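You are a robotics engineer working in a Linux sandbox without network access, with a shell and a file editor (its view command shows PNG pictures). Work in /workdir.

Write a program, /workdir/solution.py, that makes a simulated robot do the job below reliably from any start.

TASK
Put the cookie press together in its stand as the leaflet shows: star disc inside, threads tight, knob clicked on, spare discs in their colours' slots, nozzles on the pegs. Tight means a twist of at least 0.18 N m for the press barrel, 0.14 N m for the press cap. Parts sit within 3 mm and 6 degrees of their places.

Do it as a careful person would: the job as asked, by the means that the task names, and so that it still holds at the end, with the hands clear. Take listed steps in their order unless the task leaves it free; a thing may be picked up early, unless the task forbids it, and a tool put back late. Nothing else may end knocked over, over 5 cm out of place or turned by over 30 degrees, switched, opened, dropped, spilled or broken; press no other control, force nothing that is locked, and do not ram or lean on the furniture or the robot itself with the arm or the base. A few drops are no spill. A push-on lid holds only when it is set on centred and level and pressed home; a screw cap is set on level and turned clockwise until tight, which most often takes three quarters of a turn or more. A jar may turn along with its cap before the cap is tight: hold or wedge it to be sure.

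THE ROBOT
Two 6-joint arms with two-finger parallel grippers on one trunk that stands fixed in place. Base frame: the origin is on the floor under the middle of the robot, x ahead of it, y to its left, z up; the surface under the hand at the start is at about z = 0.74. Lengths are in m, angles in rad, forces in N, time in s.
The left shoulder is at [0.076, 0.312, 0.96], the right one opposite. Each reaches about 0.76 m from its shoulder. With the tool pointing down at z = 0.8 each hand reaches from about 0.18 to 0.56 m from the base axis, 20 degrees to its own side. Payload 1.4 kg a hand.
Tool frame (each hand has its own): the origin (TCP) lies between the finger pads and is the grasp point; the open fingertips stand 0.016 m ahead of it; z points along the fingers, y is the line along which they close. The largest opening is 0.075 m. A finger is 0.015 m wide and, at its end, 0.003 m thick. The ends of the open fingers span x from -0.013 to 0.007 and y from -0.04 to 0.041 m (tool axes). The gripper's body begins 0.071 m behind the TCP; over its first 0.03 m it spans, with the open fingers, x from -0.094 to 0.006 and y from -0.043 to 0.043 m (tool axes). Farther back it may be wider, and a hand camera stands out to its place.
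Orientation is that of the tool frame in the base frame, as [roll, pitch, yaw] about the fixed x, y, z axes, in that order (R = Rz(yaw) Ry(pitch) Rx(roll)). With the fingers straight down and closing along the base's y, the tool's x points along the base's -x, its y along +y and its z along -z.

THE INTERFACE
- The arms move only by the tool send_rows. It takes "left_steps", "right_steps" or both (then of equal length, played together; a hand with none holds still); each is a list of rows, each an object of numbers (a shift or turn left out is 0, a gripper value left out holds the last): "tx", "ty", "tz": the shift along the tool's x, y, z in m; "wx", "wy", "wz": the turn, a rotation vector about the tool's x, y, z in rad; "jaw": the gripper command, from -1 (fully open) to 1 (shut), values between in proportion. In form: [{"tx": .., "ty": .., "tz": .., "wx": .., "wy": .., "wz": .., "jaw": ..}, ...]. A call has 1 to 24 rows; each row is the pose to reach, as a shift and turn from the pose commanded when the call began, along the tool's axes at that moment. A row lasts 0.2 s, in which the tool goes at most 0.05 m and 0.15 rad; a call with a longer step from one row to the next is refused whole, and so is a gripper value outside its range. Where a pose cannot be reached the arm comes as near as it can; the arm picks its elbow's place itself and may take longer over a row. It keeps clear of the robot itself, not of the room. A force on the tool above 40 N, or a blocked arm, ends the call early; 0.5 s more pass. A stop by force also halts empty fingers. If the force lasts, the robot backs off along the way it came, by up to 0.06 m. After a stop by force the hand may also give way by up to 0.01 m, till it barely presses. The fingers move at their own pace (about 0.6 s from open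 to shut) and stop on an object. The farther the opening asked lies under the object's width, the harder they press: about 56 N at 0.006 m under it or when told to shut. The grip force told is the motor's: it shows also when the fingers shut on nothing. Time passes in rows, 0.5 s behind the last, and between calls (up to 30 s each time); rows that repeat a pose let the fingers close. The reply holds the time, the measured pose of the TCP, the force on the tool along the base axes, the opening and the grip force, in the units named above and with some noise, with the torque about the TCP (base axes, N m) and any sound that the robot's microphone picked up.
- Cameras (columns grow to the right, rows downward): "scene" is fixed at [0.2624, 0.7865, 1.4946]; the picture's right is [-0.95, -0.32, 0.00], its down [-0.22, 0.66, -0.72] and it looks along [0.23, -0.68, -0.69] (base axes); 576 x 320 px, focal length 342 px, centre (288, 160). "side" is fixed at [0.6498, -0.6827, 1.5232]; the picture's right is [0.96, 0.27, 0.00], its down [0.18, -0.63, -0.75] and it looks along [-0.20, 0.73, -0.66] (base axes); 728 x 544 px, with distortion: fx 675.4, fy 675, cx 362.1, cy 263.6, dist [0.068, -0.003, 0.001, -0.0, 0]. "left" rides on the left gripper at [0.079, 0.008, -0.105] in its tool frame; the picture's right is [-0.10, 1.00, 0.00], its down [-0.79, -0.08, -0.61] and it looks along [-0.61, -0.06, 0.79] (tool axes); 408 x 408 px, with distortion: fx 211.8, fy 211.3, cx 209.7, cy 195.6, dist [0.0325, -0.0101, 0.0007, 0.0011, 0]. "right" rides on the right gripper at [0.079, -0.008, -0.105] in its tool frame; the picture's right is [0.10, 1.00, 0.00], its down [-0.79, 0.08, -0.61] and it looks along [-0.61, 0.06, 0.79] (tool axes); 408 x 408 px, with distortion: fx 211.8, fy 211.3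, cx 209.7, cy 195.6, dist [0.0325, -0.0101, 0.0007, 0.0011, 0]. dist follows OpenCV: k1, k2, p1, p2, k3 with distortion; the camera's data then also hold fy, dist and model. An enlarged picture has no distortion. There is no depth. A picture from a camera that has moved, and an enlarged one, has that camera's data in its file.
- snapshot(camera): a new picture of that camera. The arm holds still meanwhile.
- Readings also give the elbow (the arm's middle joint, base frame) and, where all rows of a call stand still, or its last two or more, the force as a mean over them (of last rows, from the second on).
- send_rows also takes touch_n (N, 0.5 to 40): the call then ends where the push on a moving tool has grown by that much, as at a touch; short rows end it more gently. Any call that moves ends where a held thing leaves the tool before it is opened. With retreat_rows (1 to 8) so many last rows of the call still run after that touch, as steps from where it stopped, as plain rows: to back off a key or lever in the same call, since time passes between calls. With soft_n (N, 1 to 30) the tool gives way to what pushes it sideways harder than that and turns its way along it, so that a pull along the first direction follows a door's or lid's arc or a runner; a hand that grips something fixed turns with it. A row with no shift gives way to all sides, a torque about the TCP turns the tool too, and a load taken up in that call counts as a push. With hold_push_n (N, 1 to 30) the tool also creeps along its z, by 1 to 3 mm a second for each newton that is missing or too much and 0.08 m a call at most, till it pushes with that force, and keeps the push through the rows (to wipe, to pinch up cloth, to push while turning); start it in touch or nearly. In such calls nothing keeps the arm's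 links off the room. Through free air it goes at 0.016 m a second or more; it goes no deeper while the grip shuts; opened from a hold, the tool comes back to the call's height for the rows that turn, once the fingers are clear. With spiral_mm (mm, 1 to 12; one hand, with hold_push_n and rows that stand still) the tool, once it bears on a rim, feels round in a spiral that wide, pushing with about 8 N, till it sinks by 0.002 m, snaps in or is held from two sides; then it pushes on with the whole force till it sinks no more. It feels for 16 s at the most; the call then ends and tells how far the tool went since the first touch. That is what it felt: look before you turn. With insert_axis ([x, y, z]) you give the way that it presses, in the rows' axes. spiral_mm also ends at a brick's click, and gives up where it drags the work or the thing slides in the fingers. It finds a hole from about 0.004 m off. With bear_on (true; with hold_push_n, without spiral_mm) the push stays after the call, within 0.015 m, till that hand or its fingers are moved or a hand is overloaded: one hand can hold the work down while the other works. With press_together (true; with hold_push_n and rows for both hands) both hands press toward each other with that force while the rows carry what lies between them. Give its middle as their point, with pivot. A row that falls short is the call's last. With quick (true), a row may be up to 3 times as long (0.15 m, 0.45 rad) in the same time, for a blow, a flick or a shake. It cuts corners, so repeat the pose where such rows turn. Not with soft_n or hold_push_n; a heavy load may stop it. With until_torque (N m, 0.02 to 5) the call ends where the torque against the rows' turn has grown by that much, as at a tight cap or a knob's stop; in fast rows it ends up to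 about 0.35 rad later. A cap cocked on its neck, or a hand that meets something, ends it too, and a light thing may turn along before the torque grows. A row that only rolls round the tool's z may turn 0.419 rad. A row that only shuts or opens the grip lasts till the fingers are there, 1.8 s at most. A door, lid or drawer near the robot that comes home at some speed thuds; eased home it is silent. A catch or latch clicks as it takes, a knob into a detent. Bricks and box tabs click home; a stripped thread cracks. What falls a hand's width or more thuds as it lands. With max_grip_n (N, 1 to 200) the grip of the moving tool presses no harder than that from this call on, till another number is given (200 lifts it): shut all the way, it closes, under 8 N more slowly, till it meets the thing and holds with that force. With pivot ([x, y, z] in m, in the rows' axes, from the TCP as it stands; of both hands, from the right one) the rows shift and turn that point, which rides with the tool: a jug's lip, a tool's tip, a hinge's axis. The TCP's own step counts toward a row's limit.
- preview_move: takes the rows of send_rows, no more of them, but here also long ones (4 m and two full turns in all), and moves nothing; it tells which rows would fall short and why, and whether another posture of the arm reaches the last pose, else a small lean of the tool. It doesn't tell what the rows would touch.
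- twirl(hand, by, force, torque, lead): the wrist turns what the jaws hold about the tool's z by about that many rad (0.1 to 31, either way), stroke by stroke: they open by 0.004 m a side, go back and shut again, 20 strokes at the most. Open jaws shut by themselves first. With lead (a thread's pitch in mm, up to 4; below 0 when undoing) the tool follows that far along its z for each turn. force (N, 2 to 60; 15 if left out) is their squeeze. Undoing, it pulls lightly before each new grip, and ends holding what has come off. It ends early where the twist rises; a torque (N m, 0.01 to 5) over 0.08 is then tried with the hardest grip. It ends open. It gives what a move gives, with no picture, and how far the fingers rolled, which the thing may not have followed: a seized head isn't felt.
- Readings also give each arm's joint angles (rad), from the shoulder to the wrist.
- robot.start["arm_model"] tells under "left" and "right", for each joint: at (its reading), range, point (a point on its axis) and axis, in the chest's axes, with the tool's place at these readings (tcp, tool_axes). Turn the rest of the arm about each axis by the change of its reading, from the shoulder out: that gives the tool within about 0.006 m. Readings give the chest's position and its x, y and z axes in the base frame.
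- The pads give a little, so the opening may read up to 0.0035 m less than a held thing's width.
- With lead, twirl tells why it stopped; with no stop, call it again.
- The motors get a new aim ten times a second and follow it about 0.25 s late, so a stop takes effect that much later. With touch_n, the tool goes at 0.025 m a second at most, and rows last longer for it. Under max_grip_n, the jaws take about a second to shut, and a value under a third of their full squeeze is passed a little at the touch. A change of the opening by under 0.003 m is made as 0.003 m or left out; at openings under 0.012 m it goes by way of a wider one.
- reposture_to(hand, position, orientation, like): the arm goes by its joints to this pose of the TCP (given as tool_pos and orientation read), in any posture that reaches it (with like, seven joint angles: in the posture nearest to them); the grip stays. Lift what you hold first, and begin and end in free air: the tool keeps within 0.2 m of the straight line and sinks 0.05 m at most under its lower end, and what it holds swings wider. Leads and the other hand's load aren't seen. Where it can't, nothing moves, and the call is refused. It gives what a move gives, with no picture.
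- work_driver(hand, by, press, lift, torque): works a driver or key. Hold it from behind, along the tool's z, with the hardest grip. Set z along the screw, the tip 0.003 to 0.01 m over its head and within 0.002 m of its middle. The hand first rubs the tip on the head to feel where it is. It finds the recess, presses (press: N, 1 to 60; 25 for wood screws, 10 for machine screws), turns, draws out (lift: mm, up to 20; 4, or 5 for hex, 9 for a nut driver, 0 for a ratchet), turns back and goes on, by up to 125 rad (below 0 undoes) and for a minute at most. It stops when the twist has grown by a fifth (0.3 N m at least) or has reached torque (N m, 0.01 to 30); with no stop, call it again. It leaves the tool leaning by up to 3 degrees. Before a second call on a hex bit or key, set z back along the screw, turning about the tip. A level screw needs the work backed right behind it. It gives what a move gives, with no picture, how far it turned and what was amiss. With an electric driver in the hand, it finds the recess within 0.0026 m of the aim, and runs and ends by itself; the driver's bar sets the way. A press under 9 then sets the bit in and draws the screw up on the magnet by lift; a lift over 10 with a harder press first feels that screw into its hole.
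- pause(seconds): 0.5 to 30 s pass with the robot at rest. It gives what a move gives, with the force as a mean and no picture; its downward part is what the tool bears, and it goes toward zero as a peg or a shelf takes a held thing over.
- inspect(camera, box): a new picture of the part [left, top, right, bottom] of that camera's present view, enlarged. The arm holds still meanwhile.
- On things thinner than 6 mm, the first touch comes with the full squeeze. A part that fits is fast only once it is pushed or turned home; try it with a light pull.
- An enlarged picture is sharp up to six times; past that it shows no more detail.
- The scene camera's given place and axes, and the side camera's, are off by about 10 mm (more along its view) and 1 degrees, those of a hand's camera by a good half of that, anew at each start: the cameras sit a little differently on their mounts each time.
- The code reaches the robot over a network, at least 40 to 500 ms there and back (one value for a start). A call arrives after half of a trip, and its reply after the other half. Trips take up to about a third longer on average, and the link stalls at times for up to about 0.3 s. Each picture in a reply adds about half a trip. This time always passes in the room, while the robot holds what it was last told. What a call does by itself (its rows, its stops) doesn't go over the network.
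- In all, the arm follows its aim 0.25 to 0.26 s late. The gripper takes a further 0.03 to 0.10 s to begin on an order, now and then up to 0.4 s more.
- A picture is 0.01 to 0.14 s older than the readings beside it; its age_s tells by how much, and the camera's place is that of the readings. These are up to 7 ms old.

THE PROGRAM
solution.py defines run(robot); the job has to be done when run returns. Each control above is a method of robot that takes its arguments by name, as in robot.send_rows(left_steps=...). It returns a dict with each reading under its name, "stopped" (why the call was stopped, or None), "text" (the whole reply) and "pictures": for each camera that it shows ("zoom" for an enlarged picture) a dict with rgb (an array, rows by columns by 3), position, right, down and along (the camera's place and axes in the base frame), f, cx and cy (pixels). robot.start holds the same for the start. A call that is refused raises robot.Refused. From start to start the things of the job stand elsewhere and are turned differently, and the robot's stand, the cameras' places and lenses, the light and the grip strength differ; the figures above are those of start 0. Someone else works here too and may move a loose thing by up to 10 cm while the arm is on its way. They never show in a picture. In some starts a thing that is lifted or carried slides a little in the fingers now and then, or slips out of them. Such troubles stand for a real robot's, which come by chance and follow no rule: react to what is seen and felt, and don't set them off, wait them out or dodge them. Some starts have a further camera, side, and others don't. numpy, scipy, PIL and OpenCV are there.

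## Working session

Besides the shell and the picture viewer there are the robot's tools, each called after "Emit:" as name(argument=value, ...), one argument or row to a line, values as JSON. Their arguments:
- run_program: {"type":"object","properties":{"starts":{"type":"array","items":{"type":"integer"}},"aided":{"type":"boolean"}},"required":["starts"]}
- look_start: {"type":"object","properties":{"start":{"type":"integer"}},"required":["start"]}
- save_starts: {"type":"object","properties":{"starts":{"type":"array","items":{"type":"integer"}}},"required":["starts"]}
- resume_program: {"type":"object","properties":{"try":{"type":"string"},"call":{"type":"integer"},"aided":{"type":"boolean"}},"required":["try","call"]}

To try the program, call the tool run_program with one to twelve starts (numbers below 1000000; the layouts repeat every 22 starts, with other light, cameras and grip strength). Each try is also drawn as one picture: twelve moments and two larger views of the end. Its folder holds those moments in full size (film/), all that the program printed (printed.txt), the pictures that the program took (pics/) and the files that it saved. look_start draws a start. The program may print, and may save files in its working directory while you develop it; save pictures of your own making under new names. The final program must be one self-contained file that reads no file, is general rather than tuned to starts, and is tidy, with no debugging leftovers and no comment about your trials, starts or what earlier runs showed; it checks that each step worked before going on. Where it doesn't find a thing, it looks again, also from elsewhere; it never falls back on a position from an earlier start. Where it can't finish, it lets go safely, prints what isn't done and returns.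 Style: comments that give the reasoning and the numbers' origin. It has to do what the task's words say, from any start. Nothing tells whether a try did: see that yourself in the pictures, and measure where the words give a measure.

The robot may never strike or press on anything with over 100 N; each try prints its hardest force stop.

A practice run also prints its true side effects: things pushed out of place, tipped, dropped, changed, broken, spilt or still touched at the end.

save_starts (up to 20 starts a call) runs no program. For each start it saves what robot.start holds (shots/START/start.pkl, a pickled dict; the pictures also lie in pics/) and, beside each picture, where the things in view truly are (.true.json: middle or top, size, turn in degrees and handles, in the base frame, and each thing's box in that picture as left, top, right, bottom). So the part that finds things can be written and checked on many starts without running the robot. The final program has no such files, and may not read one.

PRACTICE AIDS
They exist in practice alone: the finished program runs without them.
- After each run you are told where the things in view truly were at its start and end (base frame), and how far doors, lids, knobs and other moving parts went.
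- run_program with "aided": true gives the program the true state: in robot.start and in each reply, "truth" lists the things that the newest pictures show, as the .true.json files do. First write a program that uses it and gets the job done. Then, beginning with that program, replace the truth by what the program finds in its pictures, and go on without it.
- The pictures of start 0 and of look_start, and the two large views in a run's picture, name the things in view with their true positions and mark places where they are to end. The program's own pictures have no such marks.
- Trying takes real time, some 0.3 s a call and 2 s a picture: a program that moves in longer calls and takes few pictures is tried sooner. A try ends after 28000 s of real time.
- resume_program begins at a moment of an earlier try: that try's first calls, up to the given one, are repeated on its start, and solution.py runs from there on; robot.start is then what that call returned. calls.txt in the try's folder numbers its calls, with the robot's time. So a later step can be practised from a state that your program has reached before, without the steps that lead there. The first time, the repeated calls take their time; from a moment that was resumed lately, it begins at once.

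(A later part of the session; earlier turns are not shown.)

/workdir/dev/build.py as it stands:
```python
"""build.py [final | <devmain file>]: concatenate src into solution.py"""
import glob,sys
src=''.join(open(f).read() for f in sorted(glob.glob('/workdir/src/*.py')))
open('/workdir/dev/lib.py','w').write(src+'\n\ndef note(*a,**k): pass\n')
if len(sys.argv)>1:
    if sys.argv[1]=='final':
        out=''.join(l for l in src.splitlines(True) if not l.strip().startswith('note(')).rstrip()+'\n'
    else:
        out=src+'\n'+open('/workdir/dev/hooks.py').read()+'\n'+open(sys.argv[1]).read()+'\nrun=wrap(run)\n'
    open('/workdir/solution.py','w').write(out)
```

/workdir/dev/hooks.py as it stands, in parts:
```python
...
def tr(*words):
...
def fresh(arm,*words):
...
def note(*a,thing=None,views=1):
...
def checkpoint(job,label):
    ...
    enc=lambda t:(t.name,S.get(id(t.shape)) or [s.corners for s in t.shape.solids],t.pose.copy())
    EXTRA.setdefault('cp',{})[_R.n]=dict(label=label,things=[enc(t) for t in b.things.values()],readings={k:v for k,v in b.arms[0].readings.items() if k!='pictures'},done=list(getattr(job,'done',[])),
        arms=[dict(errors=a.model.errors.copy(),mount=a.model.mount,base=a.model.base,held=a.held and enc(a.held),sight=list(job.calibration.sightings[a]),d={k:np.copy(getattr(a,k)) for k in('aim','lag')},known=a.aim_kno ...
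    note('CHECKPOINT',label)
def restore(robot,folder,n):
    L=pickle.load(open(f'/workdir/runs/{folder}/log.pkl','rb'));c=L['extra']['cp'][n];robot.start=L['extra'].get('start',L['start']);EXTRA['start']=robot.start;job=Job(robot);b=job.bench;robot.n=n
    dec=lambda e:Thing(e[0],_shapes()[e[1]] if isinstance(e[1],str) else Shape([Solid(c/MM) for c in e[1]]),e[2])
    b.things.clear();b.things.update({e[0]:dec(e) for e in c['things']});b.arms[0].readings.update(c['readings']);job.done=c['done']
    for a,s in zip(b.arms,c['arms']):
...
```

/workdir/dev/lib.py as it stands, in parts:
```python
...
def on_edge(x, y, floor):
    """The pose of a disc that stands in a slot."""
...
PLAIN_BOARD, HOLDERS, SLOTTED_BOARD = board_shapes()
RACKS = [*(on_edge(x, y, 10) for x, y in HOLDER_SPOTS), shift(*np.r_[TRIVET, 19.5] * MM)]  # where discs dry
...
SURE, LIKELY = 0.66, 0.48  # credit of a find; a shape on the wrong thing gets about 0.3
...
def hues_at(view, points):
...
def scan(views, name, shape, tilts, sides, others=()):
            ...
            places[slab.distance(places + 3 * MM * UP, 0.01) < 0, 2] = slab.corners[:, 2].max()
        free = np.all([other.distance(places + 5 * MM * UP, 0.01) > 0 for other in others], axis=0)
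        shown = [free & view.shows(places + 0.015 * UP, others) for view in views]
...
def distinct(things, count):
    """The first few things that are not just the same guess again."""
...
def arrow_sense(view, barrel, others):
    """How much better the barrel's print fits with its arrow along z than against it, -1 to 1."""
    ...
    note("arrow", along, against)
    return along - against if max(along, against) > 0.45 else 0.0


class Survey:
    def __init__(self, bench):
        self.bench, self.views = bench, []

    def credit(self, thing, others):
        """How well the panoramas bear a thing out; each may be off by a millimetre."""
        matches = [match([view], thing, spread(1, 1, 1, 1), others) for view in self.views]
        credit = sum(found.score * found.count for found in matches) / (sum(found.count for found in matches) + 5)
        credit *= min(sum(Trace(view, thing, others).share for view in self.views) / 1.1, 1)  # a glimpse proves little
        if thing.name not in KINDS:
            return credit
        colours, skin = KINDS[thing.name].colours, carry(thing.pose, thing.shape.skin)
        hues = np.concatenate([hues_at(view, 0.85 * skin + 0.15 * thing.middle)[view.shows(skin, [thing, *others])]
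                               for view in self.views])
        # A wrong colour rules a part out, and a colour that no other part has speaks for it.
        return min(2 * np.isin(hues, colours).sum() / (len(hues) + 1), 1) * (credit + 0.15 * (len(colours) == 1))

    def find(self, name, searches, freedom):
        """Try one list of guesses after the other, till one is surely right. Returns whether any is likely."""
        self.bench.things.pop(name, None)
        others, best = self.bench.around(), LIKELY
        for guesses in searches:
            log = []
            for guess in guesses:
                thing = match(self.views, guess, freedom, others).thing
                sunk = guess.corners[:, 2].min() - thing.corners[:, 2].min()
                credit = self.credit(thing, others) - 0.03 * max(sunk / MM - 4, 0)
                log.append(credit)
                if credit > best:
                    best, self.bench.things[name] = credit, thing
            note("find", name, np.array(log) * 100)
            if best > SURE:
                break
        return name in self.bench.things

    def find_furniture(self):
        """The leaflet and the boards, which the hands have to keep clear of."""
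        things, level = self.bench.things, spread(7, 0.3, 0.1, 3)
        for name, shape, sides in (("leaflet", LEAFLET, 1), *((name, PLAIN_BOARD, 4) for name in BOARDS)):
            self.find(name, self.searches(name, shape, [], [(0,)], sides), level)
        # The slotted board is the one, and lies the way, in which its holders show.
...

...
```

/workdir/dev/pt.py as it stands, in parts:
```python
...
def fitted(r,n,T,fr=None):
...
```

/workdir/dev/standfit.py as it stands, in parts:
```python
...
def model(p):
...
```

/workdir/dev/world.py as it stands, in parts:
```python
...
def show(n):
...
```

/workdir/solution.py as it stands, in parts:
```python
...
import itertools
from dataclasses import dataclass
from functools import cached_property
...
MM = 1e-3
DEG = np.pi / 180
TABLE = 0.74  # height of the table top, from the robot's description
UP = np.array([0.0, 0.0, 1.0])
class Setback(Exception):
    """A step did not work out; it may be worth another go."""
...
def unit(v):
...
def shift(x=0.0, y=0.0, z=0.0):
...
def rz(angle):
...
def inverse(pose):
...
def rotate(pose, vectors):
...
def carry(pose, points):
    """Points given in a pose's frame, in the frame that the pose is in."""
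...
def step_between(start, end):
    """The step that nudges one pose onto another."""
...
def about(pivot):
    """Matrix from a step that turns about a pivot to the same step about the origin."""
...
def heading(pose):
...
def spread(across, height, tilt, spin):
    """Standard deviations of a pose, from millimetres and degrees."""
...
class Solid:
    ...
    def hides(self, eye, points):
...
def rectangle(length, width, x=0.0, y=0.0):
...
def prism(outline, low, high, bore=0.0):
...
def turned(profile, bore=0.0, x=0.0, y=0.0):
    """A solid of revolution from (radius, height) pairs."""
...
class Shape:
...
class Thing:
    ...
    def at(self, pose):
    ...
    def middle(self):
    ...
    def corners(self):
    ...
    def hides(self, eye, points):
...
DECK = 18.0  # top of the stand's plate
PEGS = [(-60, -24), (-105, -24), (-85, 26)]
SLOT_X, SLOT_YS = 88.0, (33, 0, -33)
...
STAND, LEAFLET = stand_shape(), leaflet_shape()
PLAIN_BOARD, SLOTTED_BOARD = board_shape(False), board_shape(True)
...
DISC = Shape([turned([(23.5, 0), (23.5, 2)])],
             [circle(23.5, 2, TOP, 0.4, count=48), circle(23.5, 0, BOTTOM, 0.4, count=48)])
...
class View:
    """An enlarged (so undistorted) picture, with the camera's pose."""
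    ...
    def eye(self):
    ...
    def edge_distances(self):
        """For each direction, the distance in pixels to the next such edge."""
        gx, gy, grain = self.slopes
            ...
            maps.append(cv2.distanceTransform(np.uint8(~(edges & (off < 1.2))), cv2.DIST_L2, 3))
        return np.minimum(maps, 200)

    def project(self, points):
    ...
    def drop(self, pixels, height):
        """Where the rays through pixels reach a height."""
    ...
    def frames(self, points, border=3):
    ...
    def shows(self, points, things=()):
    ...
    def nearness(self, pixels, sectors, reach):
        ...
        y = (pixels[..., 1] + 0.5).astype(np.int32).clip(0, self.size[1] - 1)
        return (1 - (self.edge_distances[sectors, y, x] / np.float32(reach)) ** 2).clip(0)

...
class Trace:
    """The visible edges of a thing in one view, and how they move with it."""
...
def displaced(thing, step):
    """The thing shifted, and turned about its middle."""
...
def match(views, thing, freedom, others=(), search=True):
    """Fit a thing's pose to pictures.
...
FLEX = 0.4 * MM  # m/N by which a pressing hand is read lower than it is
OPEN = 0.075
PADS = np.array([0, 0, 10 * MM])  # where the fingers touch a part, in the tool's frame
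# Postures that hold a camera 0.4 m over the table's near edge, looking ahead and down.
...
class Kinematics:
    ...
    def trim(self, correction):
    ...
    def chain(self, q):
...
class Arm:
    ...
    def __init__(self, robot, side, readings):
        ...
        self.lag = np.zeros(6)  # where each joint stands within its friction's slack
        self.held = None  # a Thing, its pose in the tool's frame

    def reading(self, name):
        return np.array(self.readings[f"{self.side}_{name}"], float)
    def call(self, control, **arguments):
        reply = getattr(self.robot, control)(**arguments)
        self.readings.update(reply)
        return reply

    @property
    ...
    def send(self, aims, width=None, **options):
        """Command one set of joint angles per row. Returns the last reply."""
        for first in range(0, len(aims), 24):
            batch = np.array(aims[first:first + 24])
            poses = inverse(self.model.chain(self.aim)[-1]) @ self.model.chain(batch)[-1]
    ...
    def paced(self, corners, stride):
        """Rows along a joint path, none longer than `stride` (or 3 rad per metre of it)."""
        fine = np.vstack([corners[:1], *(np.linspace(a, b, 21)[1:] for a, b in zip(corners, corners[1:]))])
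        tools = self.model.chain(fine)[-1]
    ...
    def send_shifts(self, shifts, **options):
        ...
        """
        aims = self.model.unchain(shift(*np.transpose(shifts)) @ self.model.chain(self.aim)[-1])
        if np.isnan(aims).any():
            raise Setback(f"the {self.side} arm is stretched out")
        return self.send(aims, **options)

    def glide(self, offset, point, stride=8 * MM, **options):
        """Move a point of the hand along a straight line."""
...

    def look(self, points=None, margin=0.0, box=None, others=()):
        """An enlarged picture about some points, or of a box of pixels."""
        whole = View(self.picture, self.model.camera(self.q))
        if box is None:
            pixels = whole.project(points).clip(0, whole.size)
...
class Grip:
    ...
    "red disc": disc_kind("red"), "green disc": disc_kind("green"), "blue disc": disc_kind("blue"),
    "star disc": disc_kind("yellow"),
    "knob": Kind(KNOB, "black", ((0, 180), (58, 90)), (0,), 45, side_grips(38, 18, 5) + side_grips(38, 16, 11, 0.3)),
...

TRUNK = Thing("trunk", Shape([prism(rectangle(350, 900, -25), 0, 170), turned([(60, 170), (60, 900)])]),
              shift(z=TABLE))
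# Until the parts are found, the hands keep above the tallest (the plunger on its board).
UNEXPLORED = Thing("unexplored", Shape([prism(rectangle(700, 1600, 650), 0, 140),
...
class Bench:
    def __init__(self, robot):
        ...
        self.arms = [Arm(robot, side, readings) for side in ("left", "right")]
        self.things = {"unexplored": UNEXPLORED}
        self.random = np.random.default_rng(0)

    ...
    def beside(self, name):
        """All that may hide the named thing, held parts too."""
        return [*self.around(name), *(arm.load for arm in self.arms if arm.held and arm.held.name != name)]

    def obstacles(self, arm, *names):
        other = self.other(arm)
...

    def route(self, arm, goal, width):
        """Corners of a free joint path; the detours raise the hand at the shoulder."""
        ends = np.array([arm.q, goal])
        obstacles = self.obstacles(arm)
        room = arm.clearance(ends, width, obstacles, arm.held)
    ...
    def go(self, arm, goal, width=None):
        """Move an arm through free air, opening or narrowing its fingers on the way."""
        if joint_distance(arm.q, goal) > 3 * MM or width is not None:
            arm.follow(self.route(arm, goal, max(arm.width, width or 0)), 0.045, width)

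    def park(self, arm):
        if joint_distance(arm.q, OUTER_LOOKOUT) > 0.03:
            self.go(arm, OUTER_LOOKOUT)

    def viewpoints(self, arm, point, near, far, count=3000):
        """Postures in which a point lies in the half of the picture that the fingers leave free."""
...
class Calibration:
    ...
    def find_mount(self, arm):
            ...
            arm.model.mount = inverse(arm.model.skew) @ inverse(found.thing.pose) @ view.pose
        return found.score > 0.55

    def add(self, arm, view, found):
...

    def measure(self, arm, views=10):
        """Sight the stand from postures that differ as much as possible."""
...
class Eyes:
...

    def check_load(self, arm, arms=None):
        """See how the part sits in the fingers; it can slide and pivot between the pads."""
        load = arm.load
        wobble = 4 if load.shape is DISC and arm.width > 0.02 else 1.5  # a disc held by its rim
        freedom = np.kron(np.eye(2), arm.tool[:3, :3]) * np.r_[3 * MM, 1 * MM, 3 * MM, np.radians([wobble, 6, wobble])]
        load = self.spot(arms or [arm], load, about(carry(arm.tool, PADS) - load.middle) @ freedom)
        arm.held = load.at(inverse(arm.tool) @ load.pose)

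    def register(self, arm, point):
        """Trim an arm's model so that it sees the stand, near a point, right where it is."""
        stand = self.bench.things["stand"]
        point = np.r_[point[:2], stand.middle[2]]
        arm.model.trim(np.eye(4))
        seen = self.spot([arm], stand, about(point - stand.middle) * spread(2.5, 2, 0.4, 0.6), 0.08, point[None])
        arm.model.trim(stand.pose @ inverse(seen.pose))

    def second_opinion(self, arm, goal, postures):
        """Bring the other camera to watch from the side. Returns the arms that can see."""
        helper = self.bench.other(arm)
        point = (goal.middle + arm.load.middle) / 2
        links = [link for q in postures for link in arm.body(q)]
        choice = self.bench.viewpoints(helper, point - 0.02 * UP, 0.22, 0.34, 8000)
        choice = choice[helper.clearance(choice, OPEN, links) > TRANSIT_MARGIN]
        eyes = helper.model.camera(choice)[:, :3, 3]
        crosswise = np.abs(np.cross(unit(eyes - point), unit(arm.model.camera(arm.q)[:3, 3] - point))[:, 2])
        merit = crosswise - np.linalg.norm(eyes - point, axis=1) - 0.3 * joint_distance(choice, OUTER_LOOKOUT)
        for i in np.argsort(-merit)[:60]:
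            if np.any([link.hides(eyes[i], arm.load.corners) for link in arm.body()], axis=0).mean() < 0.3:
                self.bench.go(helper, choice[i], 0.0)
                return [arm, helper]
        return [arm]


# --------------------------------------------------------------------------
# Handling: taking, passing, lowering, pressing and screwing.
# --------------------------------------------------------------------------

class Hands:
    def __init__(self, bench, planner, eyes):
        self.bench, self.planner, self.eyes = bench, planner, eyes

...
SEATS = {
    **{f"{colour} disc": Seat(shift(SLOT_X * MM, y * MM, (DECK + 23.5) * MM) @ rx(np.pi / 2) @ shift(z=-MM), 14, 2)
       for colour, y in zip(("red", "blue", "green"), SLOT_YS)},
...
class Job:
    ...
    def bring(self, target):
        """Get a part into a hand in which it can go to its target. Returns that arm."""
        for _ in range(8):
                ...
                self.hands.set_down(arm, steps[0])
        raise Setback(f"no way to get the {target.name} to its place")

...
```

```bash
cd /workdir; cat > dev/ed.py <<'E'
def sub(p,*pairs):
    p='/workdir/src/'+p if not p.startswith('/') else p
    import glob;p=glob.glob(p+'*')[0];s=open(p).read()
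    for a,b in zip(pairs[::2],pairs[1::2]):
        if isinstance(a,tuple):
            i=s.index(a[0]);j=s.index(a[1],i+1) if a[1] else len(s);s=s[:i]+b+s[j:]
        else:
            assert s.count(a)==1,(p,s.count(a),a);s=s.replace(a,b)
    open(p,'w').write(s)
E
cd dev; python3 - <<'E'
from ed import sub
sub('20','"""For each direction, the distance in pixels to the next such edge."""','"""For each direction, the distance in half pixels to the next such edge."""',
 'return np.minimum(maps, 200)','return np.uint8(2 * np.minimum(maps, 127) + 0.5)','/ np.float32(reach)) ** 2','/ np.float32(2 * reach)) ** 2')
sub('30','''        self.held = None  # a Thing, its pose in the tool's frame
''','''        self.held = None  # a Thing, its pose in the tool's frame
        self.sounds = ""
''','''        self.readings.update(reply)
''','''        self.readings.update(reply)
        self.sounds += reply["text"].partition("heard:")[2]
''',
('    def look(self, points','        if box is None:'),'''    def field(self):
        """What the camera would show now; for its geometry only."""
        return View(self.picture, self.model.camera(self.q))

    def look(self, points=None, margin=0.0, box=None, others=()):
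        """An enlarged picture about some points, or of a box of pixels."""
        whole = self.field()
''')
sub('40',('TRUNK = Thing','# Until the parts'),'''# The robot's plinth and mast, and bounds beyond which the room may have walls.
SURROUNDINGS = Thing("surroundings", Shape([
    prism(rectangle(350, 900, -25), 0, 170), turned([(60, 170), (60, 900)]), prism(rectangle(500, 2000, 1150), 0, 900),
    *(prism(rectangle(2000, 500, 0, y), 0, 900) for y in (-1050, 1050))]), shift(z=TABLE))
''','''        self.things = {"unexplored": UNEXPLORED}
''','''        self.things, self.explored = {}, False
''',('    def obstacles(self','    def route'),'''    def loads(self):
        return [arm.load for arm in self.arms if arm.held]

    def obstacles(self, arm):
        other = self.other(arm)
        return [*self.around(), SURROUNDINGS, *other.body(), *([other.load] if other.held else []),
                *([] if self.explored else [UNEXPLORED])]

''','''*(arm.load for arm in self.arms if arm.held and arm.held.name != name)]''','''*(load for load in self.loads() if load.name != name)]''',
('    def park(self','    def viewpoints'),'''    def park(self, arm):
        if joint_distance(arm.q, OUTER_LOOKOUT) > 0.03:
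            self.go(arm, OUTER_LOOKOUT)

''')
import re,glob
for p in glob.glob('/workdir/src/*.py'):
    s=open(p).read();open(p,'w').write(s.replace('TRUNK','SURROUNDINGS'))
sub('45','''        return found.score > 0.55
''','',('    def measure(self',None),'''    def measure(self, arm):
        """Sight the stand from postures that differ as much as possible."""
        choice = self.bench.viewpoints(arm, self.bench.things["stand"].middle, 0.24, 0.45)
        tour = [arm.q]
        for _ in range(9):
            tour.append(choice[np.linalg.norm(choice[:, None] - tour, axis=2).min(1).argmax()])
        tour[0] = OUTER_LOOKOUT
        while tour:
            self.bench.go(arm, tour.pop(joint_distance(np.array(tour), arm.q).argmin()))
            self.sight(arm)
        note("misfits", np.linalg.norm(self.misfits(arm), axis=1), arm.model.errors / np.r_[spread(1, 1, 1, 1), np.full(10, DEG), spread(1, 1, 1, 1)])

    def first_sight(self, arm):
        """Search a panorama for the stand, whose tilt and distance may seem well off."""
        for posture in (INNER_LOOKOUT, OUTER_LOOKOUT, (INNER_LOOKOUT + OUTER_LOOKOUT) / 2):
            view = self.bench.panorama(arm, posture)
            for guess in scan([view], "stand", STAND, (0,), 1)[:30]:
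                freedom = np.c_[np.diag(spread(6, 6, 3, 4)), np.r_[0.05 * (view.eye - guess.middle), 0, 0, 0]]
                found = match([view], match([view], guess, freedom).thing, spread(3, 3, 2, 1))
                if found.score > SURE and found.count > 200:
                    note("first sight", found.score, found.count, found.thing.middle * 1000, heading(found.thing.pose) / DEG)
                    self.bench.things.setdefault("stand", found.thing)
                    self.add(arm, view, found)
                    return self.fit()
        raise Setback("the stand is not to be seen")

    def run(self):
        """Measure each arm that has not yet had sightings enough."""
        arms = [arm for arm in self.bench.arms if len(self.sightings[arm]) < 8]
        for arm in arms:
            if not self.sightings[arm] and arm.width > OPEN / 2:
                self.find_mount(arm)
            self.bench.park(arm)
        for arm in arms:
            self.first_sight(arm)
            self.measure(arm)


''')
sub('40','''    def viewpoints(self''','''    def panorama(self, arm, posture):
        self.park(self.other(arm))
        self.go(arm, posture, None if arm.held else 0.0)  # shut fingers hide less
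        arm.model.trim(np.eye(4))
        return arm.panorama([*self.other(arm).body(), *self.loads()])

    def viewpoints(self''')
sub('50','''> 0 for other in others], axis=0)''','''> 0 for other in others], axis=0)''','max(along, against) > 0.45','max(along, against) > 0.55',
('class Survey:',None),'''class Survey:
    LEVEL = spread(7, 0.3, 0.1, 3)  # freedom of a thing that can only slide on the table

    def __init__(self, bench):
        self.bench, self.views = bench, []

    def credit(self, thing, others):
        """How well the panoramas bear a thing out; each may be off by a millimetre."""
        if any(other.shape is thing.shape and np.linalg.norm(other.middle - thing.middle) < 0.012 for other in others):
            return 0.0
        matches = [match([view], thing, spread(1, 1, 1, 1), others) for view in self.views]
        credit = sum(found.score * found.count for found in matches) / (sum(found.count for found in matches) + 5)
        credit *= min(sum(Trace(view, thing, others).share for view in self.views) / 1.1, 1)  # a glimpse proves little
        if thing.name not in KINDS:
            return credit
        colours, skin = KINDS[thing.name].colours, carry(thing.pose, thing.shape.skin)
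        hues = np.concatenate([hues_at(view, 0.85 * skin + 0.15 * thing.middle)[view.shows(skin, [thing, *others])]
                               for view in self.views])
        # A wrong colour rules a part out, and a colour that no other part has speaks for it.
        return min(2 * np.isin(hues, colours).sum() / (len(hues) + 1), 1) * (credit + 0.15 * (len(colours) == 1))

    def best_of(self, guesses, freedom):
        """The credit of the guess that fits best, and that guess fitted."""
        ranks = [(0.0, None)]
        for guess in guesses:
            others = self.bench.around(guess.name)
            thing = match(self.views, guess, freedom, others).thing
            sunk = guess.corners[:, 2].min() - thing.corners[:, 2].min()  # into what it should lie on
            ranks.append((self.credit(thing, others) - 0.03 * max(sunk / MM - 4, 0), thing))
        note("  guesses", np.sort([rank[0] for rank in ranks[1:]])[::-1] * 100)
        return max(ranks, key=lambda rank: rank[0])

    def find(self, name, shape, hints, rests, sides, freedom):
        """Try where a thing was or should be, then search for it. Returns the best guess and its credit."""
        last = [self.bench.things.pop(name).pose] if name in self.bench.things else []
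        best = self.best_of([Thing(name, shape, pose) for pose in (*last, *hints)], freedom)
        for tilts in rests:
            if best[0] < SURE:
                guesses = distinct(scan(self.views, name, shape, tilts, sides, self.bench.around()), 8)
                best = max(best, self.best_of(guesses, freedom), key=lambda rank: rank[0])
        if best[0] > LIKELY:
            self.bench.things[name] = best[1]
        note("found", name, best[0], best[1] and (best[1].middle * 1000), best[1] and best[1].axis * 10)
        return best

    def register(self, view):
        """Mend a panorama's pose by the stand, if that shows in it."""
        stand = self.bench.things["stand"]
        freedom = about(view.eye - stand.middle) * spread(0.7, 0.7, 0.2, 0.2)
        found = match([view], stand, freedom, self.bench.around("stand"))
        if found.score > LIKELY:
            view.pose = stand.pose @ inverse(found.thing.pose) @ view.pose
        return view

    def look_round(self):
        """Take new panoramas, and find in them what the hands have to keep clear of."""
        bench, self.views = self.bench, []
        for arm in bench.arms:
            bench.park(arm)
        bench.explored = False
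        self.views = [bench.panorama(arm, q) for arm in bench.arms for q in (INNER_LOOKOUT, OUTER_LOOKOUT)]
        if self.find("stand", STAND, [], [(0,)], 1, self.LEVEL)[0] < LIKELY:
            raise Setback("the stand is not to be seen")
        self.views = [self.register(view) for view in self.views]
        self.find("leaflet", LEAFLET, [], [(0,)], 4, self.LEVEL)  # it faces the robot, to be read
        for name in BOARDS:
            self.find(name, PLAIN_BOARD, [], [(0,)], 4, self.LEVEL)
        # The slotted board is the one, and lies the way, in which its holders show.
        holders = [Thing(name, HOLDERS, bench.things[name].pose @ rz(turn * DEG))
                   for name in BOARDS if name in bench.things for turn in (0, 90, 180, 270)]
        for thing in sorted(holders, key=lambda thing: self.credit(thing, []))[-1:]:
            bench.things[thing.name] = Thing(thing.name, SLOTTED_BOARD, thing.pose)

    def look_closer(self, point):
        """Add a panorama of a spot, from near by and from a new side."""
        arm = self.bench.arms[int(point[1] < 0)]
        choice = self.bench.viewpoints(arm, point, 0.25, 0.4)
        if len(choice):
            sights = unit(arm.model.camera(choice)[:, :3, 3] - point)
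            likeness = np.max([sights @ unit(view.eye - point) for view in self.views], axis=0)
            self.views.append(self.register(self.bench.panorama(arm, choice[likeness.argmin()])))

    def find_part(self, name, seat):
        kind = KINDS[name]
        hints = [seat, *(board.pose @ rack for board in self.bench.around() for rack in RACKS
                         if board.shape is SLOTTED_BOARD and kind.shape is DISC)]
        for enough in (0.58, 0.52, LIKELY, 0):
            credit, guess = self.find(name, kind.shape, hints, kind.rests, kind.sides, spread(3, 2, 5, 6))
            if credit >= enough:
                break
            # With no clue, look behind the tall things: at the far side, left and right.
            self.look_closer(guess.middle if credit > 0.4 else np.array([0.6, 0.25 * (-1) ** len(self.views), TABLE]))
            hints += [guess.pose] if guess else []

    def find_towel(self):
        """The towel has no fixed shape; it is what lies between the blue stripes."""
        self.bench.things.pop("towel", None)
        points = grid(*(np.arange(low - 0.05, high + 0.05, 6 * MM) for low, high in REACH)) + (TABLE + 0.02) * UP
        stripes = []
        for view in self.views:
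            blue = points[view.frames(points) & (hues_at(view, points) == "blue")]
            stripes.append(blue[view.shows(view.drop(view.project(blue), TABLE + 1 * MM), self.bench.around())])
        stripes = np.vstack(stripes)[:, :2]
        apart = np.linalg.norm(stripes[:, None] - stripes, axis=2)
        stripes = stripes[((apart < 0.012).sum(1) > 5) & ((apart < 0.15).sum(1) > len(stripes) / 4)]  # no strays
        if len(stripes) > 50:
            self.bench.things["towel"] = Thing("towel", Shape([prism(stripes / MM, 0, 50)]), shift(z=TABLE))


''')
sub('65',('    def check_load',None),'''    def check_load(self, arm, arms=None):
        """See how the part sits in the fingers; it can slide and pivot between the pads."""
        load = arm.load
        wobble = 4 if load.shape is DISC and arm.width > 0.02 else 1.5  # a disc held by its rim
        freedom = np.kron(np.eye(2), arm.tool[:3, :3]) * np.r_[3 * MM, 1 * MM, 3 * MM, np.radians([wobble, 6, wobble])]
        load = self.spot(arms or [arm], load, about(carry(arm.tool, PADS) - load.middle) @ freedom)
        arm.held = load.at(inverse(arm.tool) @ load.pose)

    def register(self, arm, point):
        """Trim an arm's model so that it sees the stand, near a point, right where it is."""
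        stand = self.bench.things["stand"]
        point = np.r_[point[:2], stand.middle[2]]
        arm.model.trim(np.eye(4))
        seen = self.spot([arm], stand, about(point - stand.middle) * spread(2.5, 2, 0.4, 0.6), 0.08, point[None])
        arm.model.trim(stand.pose @ inverse(seen.pose))

    def watching(self, thing):
        """The arms whose cameras have a thing in near view."""
        return [arm for arm in self.bench.arms
                if np.linalg.norm(arm.field().eye - thing.middle) < 0.37 and arm.field().frames(thing.middle, 15)]

    def watch(self, helper, thing, postures=()):
        """Bring a camera to look at a thing, crosswise to the other arm's and clear of its postures."""
        other, point = self.bench.other(helper), thing.middle - 0.025 * UP
        choice = self.bench.viewpoints(helper, point, 0.22, 0.34, 8000)
        choice = choice[helper.clearance(choice, OPEN, [link for q in postures for link in other.body(q)]) > TRANSIT_MARGIN]
        eyes = helper.model.camera(choice)[:, :3, 3]
        crosswise = np.abs(np.cross(unit(eyes - point), unit(other.field().eye - point))[:, 2])
        merit = crosswise - np.linalg.norm(eyes - point, axis=1) - 0.3 * joint_distance(choice, helper.q)
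        shortlist = np.argsort(-merit)[:120:3]
        for i in shortlist:
            blockers = [*other.body(), *self.bench.around(thing.name)]
            merit[i] -= 2 * np.any([blocker.hides(eyes[i], thing.corners) for blocker in blockers], axis=0).mean()
        if len(shortlist):
            self.bench.go(helper, choice[shortlist[merit[shortlist].argmax()]], 0.0)

    def examine(self, name):
        """Measure a part on the stand with both cameras."""
        thing = self.bench.things[name]
        for arm in self.bench.arms:
            if arm not in self.watching(thing):
                self.watch(arm, thing)
        for arm in self.watching(thing):
            self.register(arm, thing.middle)
        self.bench.things[name] = self.spot(self.watching(thing), thing, spread(1.5, 3, 3, 3))
        return self.bench.things[name]


''')
E
cat > ../src/70_hands.py <<'E'
# --------------------------------------------------------------------------
# Handling: taking, passing, lowering, pressing and screwing.
# --------------------------------------------------------------------------

LIGHT, FIRM = 4, 34  # N to seat a loose part, and at most for a push fit (they take up to 25)


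def hold_of(arm):
    return Hold(arm, Grip(inverse(arm.held.pose), arm.width))


class Hands:
    def __init__(self, bench, planner, eyes):
        self.bench, self.planner, self.eyes = bench, planner, eyes

    def close_on(self, hold, thing, tool):
        """Come up to a part, see where it is, and shut the fingers on it."""
        arm, grip, kind = hold.arm, hold.grip, KINDS[thing.name]
        self.bench.go(arm, arm.model.solve(tool @ STANDOFF), grip.opening)
        for short, stride, doubt in ((25 * MM, 8 * MM, spread(5, 2.5, 2, 5)), (0, 4 * MM, spread(1.5, 1.5, 1, 1))):
            seen = displaced(thing, kind.offset(thing, self.eyes.spot([arm], thing, doubt, 12 * MM)))
            thing, tool = seen, seen.pose @ inverse(thing.pose) @ tool
            if np.linalg.norm(step_between(arm.tool, tool)[3:]) > 2.5 * DEG:
                arm.follow(np.array([arm.q, arm.model.solve(tool @ STANDOFF)]), 0.015)
            if arm.creep(tool @ shift(z=-short), PADS, tool[:3, 2], stride) > 4 * MM:
                raise Setback(f"the fingers met something at the {thing.name}")
        arm.grip(kind.squeeze)
        note("gripped", arm.width, grip.width, arm.reading("gripper_force"))
        if not max(grip.width - 4.5 * MM, EMPTY) < arm.width < grip.width + 2.5 * MM:
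            arm.release(grip.opening)
            raise Setback(f"the fingers missed the {thing.name}")
        arm.held = thing.at(inverse(tool) @ thing.pose)

    def seize(self, hold, thing):
        self.bench.park(self.bench.other(hold.arm))
        hold.arm.model.trim(np.eye(4))
        self.close_on(hold, thing, hold.arm.model.tool(self.planner.stance(hold, thing)[0]))
        del self.bench.things[thing.name]

    def take(self, hold, thing):
        self.seize(hold, thing)
        hold.arm.glide(0.03 * UP, PADS)
        self.eyes.check_load(hold.arm)

    def let_go(self, arm):
        """Open the fingers a little and draw them back."""
        arm.relax()
        if arm.held and not self.bench.other(arm).held:
            self.bench.things[arm.held.name] = arm.load
        arm.release(min(arm.width + PLAY, OPEN))
        arm.glide(rotate(arm.tool, STANDOFF[:3, 3]), PADS)

    def pass_over(self, giver, taker):
        self.bench.park(taker.arm)
        postures = self.planner.meeting(giver.arm.held.name, giver, taker)
        self.bench.go(giver.arm, postures[0])
        grip = inverse(giver.arm.model.tool(postures[0]) @ giver.arm.held.pose) @ taker.arm.model.tool(postures[1])
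        self.eyes.check_load(giver.arm)
        self.close_on(taker, giver.arm.load, giver.arm.load.pose @ grip)
        self.let_go(giver.arm)
        self.bench.park(giver.arm)
        self.eyes.check_load(taker.arm)

    def set_down(self, arm, target):
        self.bench.park(self.bench.other(arm))
        tool = arm.model.tool(self.planner.stance(hold_of(arm), target)[0])
        self.bench.go(arm, arm.model.solve(shift(z=0.02) @ tool))
        arm.creep(shift(z=-6 * MM) @ tool, PADS, -UP)
        self.let_go(arm)

    def show_barrel(self, arm):
        """Turn the held barrel about before the other camera, till its arrow is seen."""
        helper, offers = self.bench.other(arm), self.planner.offers[arm]
        offers, seen_from = offers[self.bench.random.permutation(len(offers))[:200]], [np.zeros(3)]
        for _ in range(8):
            self.eyes.watch(helper, arm.load)
            view = helper.look(arm.load.corners, 10 * MM, others=arm.body())
            sense = arrow_sense(view, match([view], arm.load, spread(3, 3, 2, 2)).thing, [])
            if sense:
                arm.held = arm.held if sense > 0 else upended(arm.held)
                return
            seen_from.append(unit(carry(inverse(arm.load.pose), view.eye)))
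            free = offers[arm.clearance(offers, OPEN, self.bench.obstacles(arm), arm.held) > TRANSIT_MARGIN]
            sights = unit(carry(inverse(arm.model.tool(free) @ arm.held.pose), view.eye))
            self.bench.go(arm, free[((sights @ np.transpose(seen_from)).max(1) + np.abs(sights[:, 2])).argmin()])
        raise Setback("the barrel's arrow is not to be seen")

    def line_up(self, arm, goal, entry, guides):
        """Hold the part just over where it goes in. Returns the tool's goal and the part's leading point."""
        self.bench.park(self.bench.other(arm))
        posture, _ = self.planner.stance(hold_of(arm), goal)
        self.bench.go(arm, arm.model.solve(shift(z=entry + 0.018) @ arm.model.tool(posture)))
        self.eyes.watch(self.bench.other(arm), arm.load, [arm.q, posture])
        lowest = np.r_[goal.middle[:2], goal.corners[:, 2].min()]
        watchers = self.eyes.watching(arm.load)
        for attempt in range(4):
            for watcher in watchers if attempt == 0 else [arm]:
                self.eyes.register(watcher, goal.middle)
            if attempt == 0:  # the parts that it meets have some play
                sways = [self.eyes.spot(watchers, guide, spread(1, 1, 1, 2)).pose @ inverse(guide.pose) for guide in guides]
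                aside = (np.mean([carry(sway, lowest + entry * UP) for sway in sways or [np.eye(4)]], 0) - lowest) * (1, 1, 0)
            self.eyes.check_load(arm, watchers)
            step = KINDS[goal.name].offset(arm.load, goal.at(shift(*aside) @ goal.pose))
            tool = displaced(arm.load, step).pose @ inverse(arm.held.pose)
            point = carry(inverse(tool), lowest + aside)
            note("askew", step / spread(1, 1, 1, 1), aside / MM, tr(goal.name))
            if np.linalg.norm(step[3:]) > (1.3 + 0.5 * attempt) * DEG:
                self.bench.go(arm, arm.model.solve(shift(z=entry + 0.012) @ tool))
            elif attempt and np.linalg.norm(arm.miss(tool, point)[:2]) < 1 * MM:
                break
            arm.creep(shift(z=entry + 3 * MM) @ tool, point, -UP, 8 * MM, 0.8 * MM)
        return tool, point

    def press(self, arm, tool, point, most, snaps):
        """Push the part straight down from where it is, the harder the more it sticks.

        Returns whether it got home: with a snap, or to a standstill at its goal.
        """
        tool = shift(*-arm.miss(tool, point)[:2]) @ tool
        push, stuck, left, home = 0, 0, -arm.miss(tool, point)[2], False
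        while push <= most and left > -6 * MM and not home:
            path = arm.model.solve(shift(z=-arm.miss(tool, point)[2] - np.array([0, 3 * MM])) @ tool)
            arm.send(arm.paced(np.array([arm.aim, leading(path)[0] + arm.strain(path[1], push, point)]), 0.01))
            before, left = left, FLEX * push - arm.miss(tool, point)[2]
            note("  push", push, left / MM, -arm.miss(tool, point) / MM, step_between(tool, arm.tool)[3:] / DEG, arm.reading("wrist_force"))
            stuck = stuck + 1 if before - left < 1 * MM else 0
            push += 2 if stuck else -1 if before - left > 6 * MM and push else 0
            home = "snap" in arm.sounds if snaps else left < 2.5 * MM and stuck > 1 or left < -4 * MM
        arm.send(arm.paced(np.array([arm.aim, arm.model.solve(shift(z=left) @ tool)]), 0.01))
        return home

    def lower(self, arm, tool, point, seat):
        """Lower the part into its seat; where it catches on a rim, feel round for the way in."""
        arm.sounds = ""
        for radius in (0, 2 * MM, 3.5 * MM):
            if radius:
                angles, swell = np.arange(25) * np.pi / 4, np.sin(np.linspace(0, np.pi, 25)).clip(0) ** 0.5
                sway = shift(radius * swell * np.cos(angles), radius * swell * np.sin(angles), -arm.miss(tool, point)[2])
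                path = arm.model.solve(sway @ tool)
                arm.send(leading(path) + arm.strain(path[0], 3, point))
            arm.creep(shift(z=min(seat.guided * MM, -arm.miss(tool, point)[2])) @ tool, point, -UP)
            if self.press(arm, tool, point, seat.push, seat.snaps):
                return True
        return False

    def stroke(self, arm, path, limit=np.inf):
        """Turn notch by notch till the twist passes a limit. Returns the twists read."""
        twists = []
        while len(twists) < len(path) // 2 and max(twists, default=0) <= limit:
            notch = path[2 * len(twists):][:3]
            arm.send(leading(notch) + arm.strain(notch[0], 2 * np.isfinite(limit), PADS))  # 2 N make the thread take
            twists.append(arm.reading("torque")[2])
            note("  twist", twists[-1], arm.miss(arm.model.tool(notch[2]), PADS) / MM, arm.reading("wrist_force"))
        return twists

    def screw(self, thing, grips, twist):
        """Turn a part clockwise, stroke by stroke, till it resists with a twist."""
        arm, tools = self.planner.sweep(thing, grips)
        self.bench.park(self.bench.other(arm))
        self.bench.go(arm, arm.model.solve(tools[0] @ STANDOFF), OPEN)
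        limit, resisted = None, False
        for _ in range(int(1000 * DEG / (len(tools) // 2 * NOTCH)) + 4):  # both threads take two turns
            seen = self.eyes.spot([arm], thing, spread(2, 2, 1.5, 0.1))
            path = arm.model.solve(shift(*seen.middle - thing.middle) @ tools)
            arm.creep(arm.model.tool(path[0]), PADS, tools[0, :3, 2], 8 * MM)
            if limit is None:
                # A stroke with open fingers shows what the joints' friction adds to the
                # reading. The reading is good to 0.05 N m; go twice that beyond.
                twists = self.stroke(arm, path)
                limit = np.median(twists) + twist + 0.1
                note("free", np.array(twists) * 10)
            else:
                arm.grip(30)
                twists = self.stroke(arm, path, limit)
                note("stroke", np.array(twists) * 10, limit, arm.width, fresh(arm, thing.name, "ring"))
                # A jerk may fake the stop; the true one is met again after a new grip.
                if resisted and twists[-1] > limit:
                    return self.let_go(arm)
                resisted = twists[-1] > limit
                if resisted:
                    arm.relax()
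                arm.release(OPEN)
            arm.follow(np.vstack([arm.q, path[:2 * len(twists):4][::-1]]), 0.04)
        raise Setback(f"the {thing.name} does not get tight")


E
cat > ../src/80_job.py <<'E'
# --------------------------------------------------------------------------
# The job.
# --------------------------------------------------------------------------

@dataclass
class Seat:
    pose: np.ndarray  # in the stand's frame
    entry: float  # mm above where it is let go, at which a part is clear of what it goes into
    guided: float  # mm above there from which it is guided, and is pressed instead of steered
    guides: tuple = ()  # the parts that it meets on its way in
    push: float = LIGHT
    snaps: bool = False
    sink: float = 0  # mm that it sinks after it is let go
    twist: float = 0  # N m, from the task
    wrench: list = None  # the grips to screw it by


# In the order of the leaflet's steps.
SEATS = {
    **{f"{colour} disc": Seat(on_edge(SLOT_X, y, DECK), 14, 2) for colour, y in zip(("red", "blue", "green"), SLOT_YS)},
    **{name: Seat(shift(x * MM, y * MM, DECK * MM), 13, 4) for name, (x, y) in zip(NOZZLES, PEGS)},
    "ring": Seat(shift(z=DECK * MM), 8, 2),
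    # The ring has no room for fingers beside the disc, so that is let go in its mouth.
    "star disc": Seat(shift(z=21 * MM), 0, 0, ("ring",), push=0, sink=23),
    "barrel": Seat(shift(z=23 * MM), 9, 2, ("ring",), sink=6.5, twist=0.18, wrench=side_grips(48, 72, 6, 0, (-90, 90))),
    "plunger": Seat(shift(z=23.3 * MM), 85, 81, ("barrel",), FIRM),
    "cap": Seat(shift(z=96 * MM), 35, 3, ("plunger", "barrel"), sink=5.5, twist=0.14,
                wrench=side_grips(58, 9, 9, 0, (-90, 90))),
    "knob": Seat(shift(z=124 * MM), 12, 5, ("plunger",), FIRM, snaps=True),
}
PRESS = [*SEATS][6:]  # each of these goes onto the one before
ENCLOSED = {"star disc": "barrel", "plunger": "barrel"}  # hardly to be seen once that part is on
PATIENCE = 6  # setbacks with one part before it is given up


class Job:
    def __init__(self, robot):
        self.robot, self.bench = robot, Bench(robot)
        self.calibration = Calibration(self.bench)
        self.survey = Survey(self.bench)
        self.planner = Planner(self.bench)
        self.eyes = Eyes(self.bench)
        self.hands = Hands(self.bench, self.planner, self.eyes)
        self.done, self.setbacks, self.arrow_read = set(), Counter(), False

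    def seat(self, name, above=0.0):
        pose = shift(z=above * MM) @ self.bench.things["stand"].pose @ SEATS[name].pose
        return Thing(name, KINDS[name].shape, pose)

    def sits(self, name, across, above, tilt):
        """Whether a part is at its seat, within so many millimetres and degrees."""
        if name not in self.bench.things:
            return False
        step = KINDS[name].offset(self.seat(name), self.bench.things[name]) / spread(1, 1, 1, 1)
        return np.hypot(*step[:2]) < across and -5 < step[2] < above and np.linalg.norm(step[3:]) < tilt

    def take_stock(self):
        """Find all that is not in a hand, and see whether what was done still holds."""
        things = self.bench.things
        self.calibration.run()
        self.survey.look_round()
        things.pop("towel", None)
        for name in KINDS:
            held = any(load.name == name for load in self.bench.loads())
            if not held and not {name, ENCLOSED.get(name)} <= self.done:
                self.survey.find_part(name, self.seat(name).pose)
                if not self.sits(name, 5, 5, 15):
                    self.done.discard(name)
            if name in self.done:
                things[name] = self.seat(name)
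        self.survey.find_towel()
        if "barrel" in things and "barrel" not in self.done:
            sense = sum(arrow_sense(view, things["barrel"], self.bench.around("barrel")) for view in self.survey.views)
            things["barrel"], self.arrow_read = things["barrel"] if sense >= 0 else upended(things["barrel"]), sense != 0
        self.bench.explored, self.survey.views = True, []

    def bring(self, target):
        """Get a part into a hand in which it can go to its target. Returns that arm."""
        for _ in range(8):
            arm = next((arm for arm in self.bench.arms if arm.held), None)
            if arm and target.name == "barrel" and not self.arrow_read:
                self.hands.show_barrel(arm)
                self.arrow_read = True
            if not arm and target.name not in self.bench.things:
                raise Setback(f"the {target.name} is not to be seen")
            start = hold_of(arm) if arm else self.bench.things[target.name]
            steps, cost = self.planner.plan(start, target)
            note("plan", target.name, cost, *map(show, steps))
            if not steps:
                break
            if steps[0] is target:
                return arm
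            if not arm:
                self.hands.take(steps[0], start)
            elif isinstance(steps[0], Hold):
                self.hands.pass_over(start, steps[0])
            else:
                self.hands.set_down(arm, steps[0])
        raise Setback(f"no way to get the {target.name} to its place")

    def insert(self, name):
        seat = SEATS[name]
        goal = self.seat(name, seat.sink)
        if seat.push == FIRM and self.sits(name, 6, seat.guided + 2, 12):
            # A push fit that has begun to take must not be lifted: the press would come along.
            arm = self.regrip(self.eyes.examine(name), goal)
            tool = displaced(arm.load, KINDS[name].offset(arm.load, goal)).pose @ inverse(arm.held.pose)
            point = arm.held.pose[:3, 3]
        else:
            arm = self.bring(goal)
            tool, point = self.hands.line_up(arm, goal, seat.entry * MM, [self.seat(guide) for guide in seat.guides])
        try:
            if not seat.push:
                arm.creep(tool, point, -UP)
            elif not self.hands.lower(arm, tool, point, seat) and seat.snaps:
                raise Setback(f"the {name} does not click")
        finally:
            self.hands.let_go(arm)
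        if not seat.push:
            self.bench.things[name] = self.seat(name)

    def regrip(self, thing, goal):
        """Take hold of a part where it is, in a way that also suits its goal. Returns that arm."""
        holds = [Hold(arm, grip) for arm in self.bench.arms for grip in KINDS[thing.name].grips]
        hold = min(holds, key=lambda hold: self.planner.stance(hold, thing)[1] + self.planner.stance(hold, goal)[1])
        self.hands.seize(hold, thing)
        return hold.arm

    def fit(self, name):
        """Do a part's step of the leaflet, going on from wherever that has got to."""
        seat = SEATS[name]
        loose = seat.sink * (seat.twist > 0) + 2.5
        if self.sits(name, 6, loose + 4, 15):
            self.eyes.examine(name)
        if seat.snaps or not self.sits(name, 3, loose, 6):
            self.insert(name)
            self.eyes.examine(name)
        note("INSERTED", name, KINDS[name].offset(self.seat(name), self.bench.things[name]) / spread(1, 1, 1, 1), tr(name, "stand"))
        if seat.twist and self.sits(name, 4, loose, 6):
            self.hands.screw(self.seat(name, seat.sink / 2), seat.wrench, seat.twist)
            self.bench.things[name] = self.seat(name)
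            self.eyes.examine(name)
            note("SCREWED", name, KINDS[name].offset(self.seat(name), self.bench.things[name]) / spread(1, 1, 1, 1), tr(name, "stand"))
        if not self.sits(name, 3, 2.5, 6):  # the task's limits
            raise Setback(f"the {name} does not sit right")
        self.bench.things[name] = self.seat(name)
        self.done.add(name)

    def back_off(self):
        """Get the hands clear after a setback."""
        for arm in self.bench.arms:
            if arm.width < EMPTY:
                arm.held = None
        for arm in sorted(self.bench.arms, key=lambda arm: arm.held is not None):
            with suppress(Setback, self.robot.Refused):
                if len(self.bench.loads()) == 2:
                    self.hands.let_go(arm)
                elif arm.clearance(arm.q[None], arm.width, self.bench.obstacles(arm), arm.held) < 0.015:
                    arm.glide(0.03 * UP if arm.held else rotate(arm.tool, STANDOFF[:3, 3]), PADS)

    def pending(self):
        """The steps that are left and can be tried; a part that is in a hand goes first."""
        names = [name for name in SEATS if name not in self.done and self.setbacks[name] < PATIENCE]
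        names = [name for name in names if name not in PRESS or self.done >= {*PRESS[:PRESS.index(name)]}]
        held = [load.name for load in self.bench.loads()]
        return [name for name in names if name in held or not held]

    def run(self, stocked=False):
        while self.setbacks["survey"] < PATIENCE:
            step = "survey"
            try:
                stocked or self.take_stock()
                stocked = False
                if not self.pending():
                    break
                while self.pending():
                    step = self.pending()[0]
                    note(checkpoint(self, step))
                    self.fit(step)
            except (Setback, self.robot.Refused) as setback:
                print(f"Setback: {setback}")
                note("SETBACK", step, setback, traceback.extract_tb(setback.__traceback__)[-3:])
                self.back_off()
            self.setbacks[step] += 1
        for arm in self.bench.arms:
            self.bench.park(arm)
        missing = [name for name in SEATS if name not in self.done]
        print(f"Not done: {', '.join(missing)}" if missing else "The cookie press is put together.")


def run(robot):
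    Job(robot).run()
E
python3 - <<'E'
from ed import sub
sub('00','from dataclasses','from collections import Counter\nfrom contextlib import suppress\nfrom dataclasses')
sub('30','OPEN = 0.075\n','OPEN, EMPTY = 0.075, 0.5 * MM  # the widest opening, and less than a held disc reads\n',
'''        for first in range(0, len(aims), 24):
''','''        if np.isnan(aims).any():
            raise Setback(f"the {self.side} arm is stretched out")
        for first in range(0, len(aims), 24):
''',('        aims = self.model.unchain(shift(*np.transpose','    def glide'),'''        return self.send(self.model.unchain(shift(*np.transpose(shifts)) @ self.model.chain(self.aim)[-1]), **options)

''','''        fine = np.vstack([corners[:1]''','''        if np.isnan(corners).any():
            return corners
        fine = np.vstack([corners[:1]''')
sub('40','''        ends = np.array([arm.q, goal])
''','''        ends = np.array([arm.q, goal])
''','''        if joint_distance(arm.q, goal) > 3 * MM or width is not None:''','''        if arm.model.slack(goal) < -0.05:
            raise Setback(f"the {arm.side} arm does not reach")
        if joint_distance(arm.q, goal) > 3 * MM or width is not None:''')
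sub('/workdir/dev/hooks.py',"done=list(getattr(job,'done',[])),","done=set(job.done),arrow=job.arrow_read,","job.done=c['done']","job.done=set(c['done']);job.arrow_read=c.get('arrow',True);b.explored=True","    note('CHECKPOINT',label)\n","    return 'CHECKPOINT '+label\n")
E
echo "" > m0.py; cd ..; python3 dev/build.py dev/m0.py; python3 -m pyflakes solution.py 2>&1 | head; python3 -c "import solution"
```

```text
python3.13: No module named pyflakes
```

```bash
cd /workdir/dev; python3 - <<'E'
from ed import sub
sub('80',('        try:\n            if not seat.push:','    def regrip'),'''        if seat.push == FIRM:
            try:
                home = self.hands.lower(arm, tool, point, seat)
            finally:
                self.hands.let_go(arm)
            if seat.snaps and not home:
                raise Setback(f"the {name} does not click")
        elif seat.push:
            if not self.hands.lower(arm, tool, point, seat):
                self.eyes.check_load(arm, self.eyes.watching(arm.load))
                if arm.load.middle[2] > goal.middle[2] + 3 * MM:
                    raise Setback(f"the {name} does not go in")
            self.hands.let_go(arm)
        else:
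            arm.creep(tool, point, -UP)
            self.hands.let_go(arm)
            self.bench.things[name] = self.seat(name)

''')
E
cd ..
python3 dev/build.py dev/m0.py; python3 -c "import solution"
```

```text
(no output)
```

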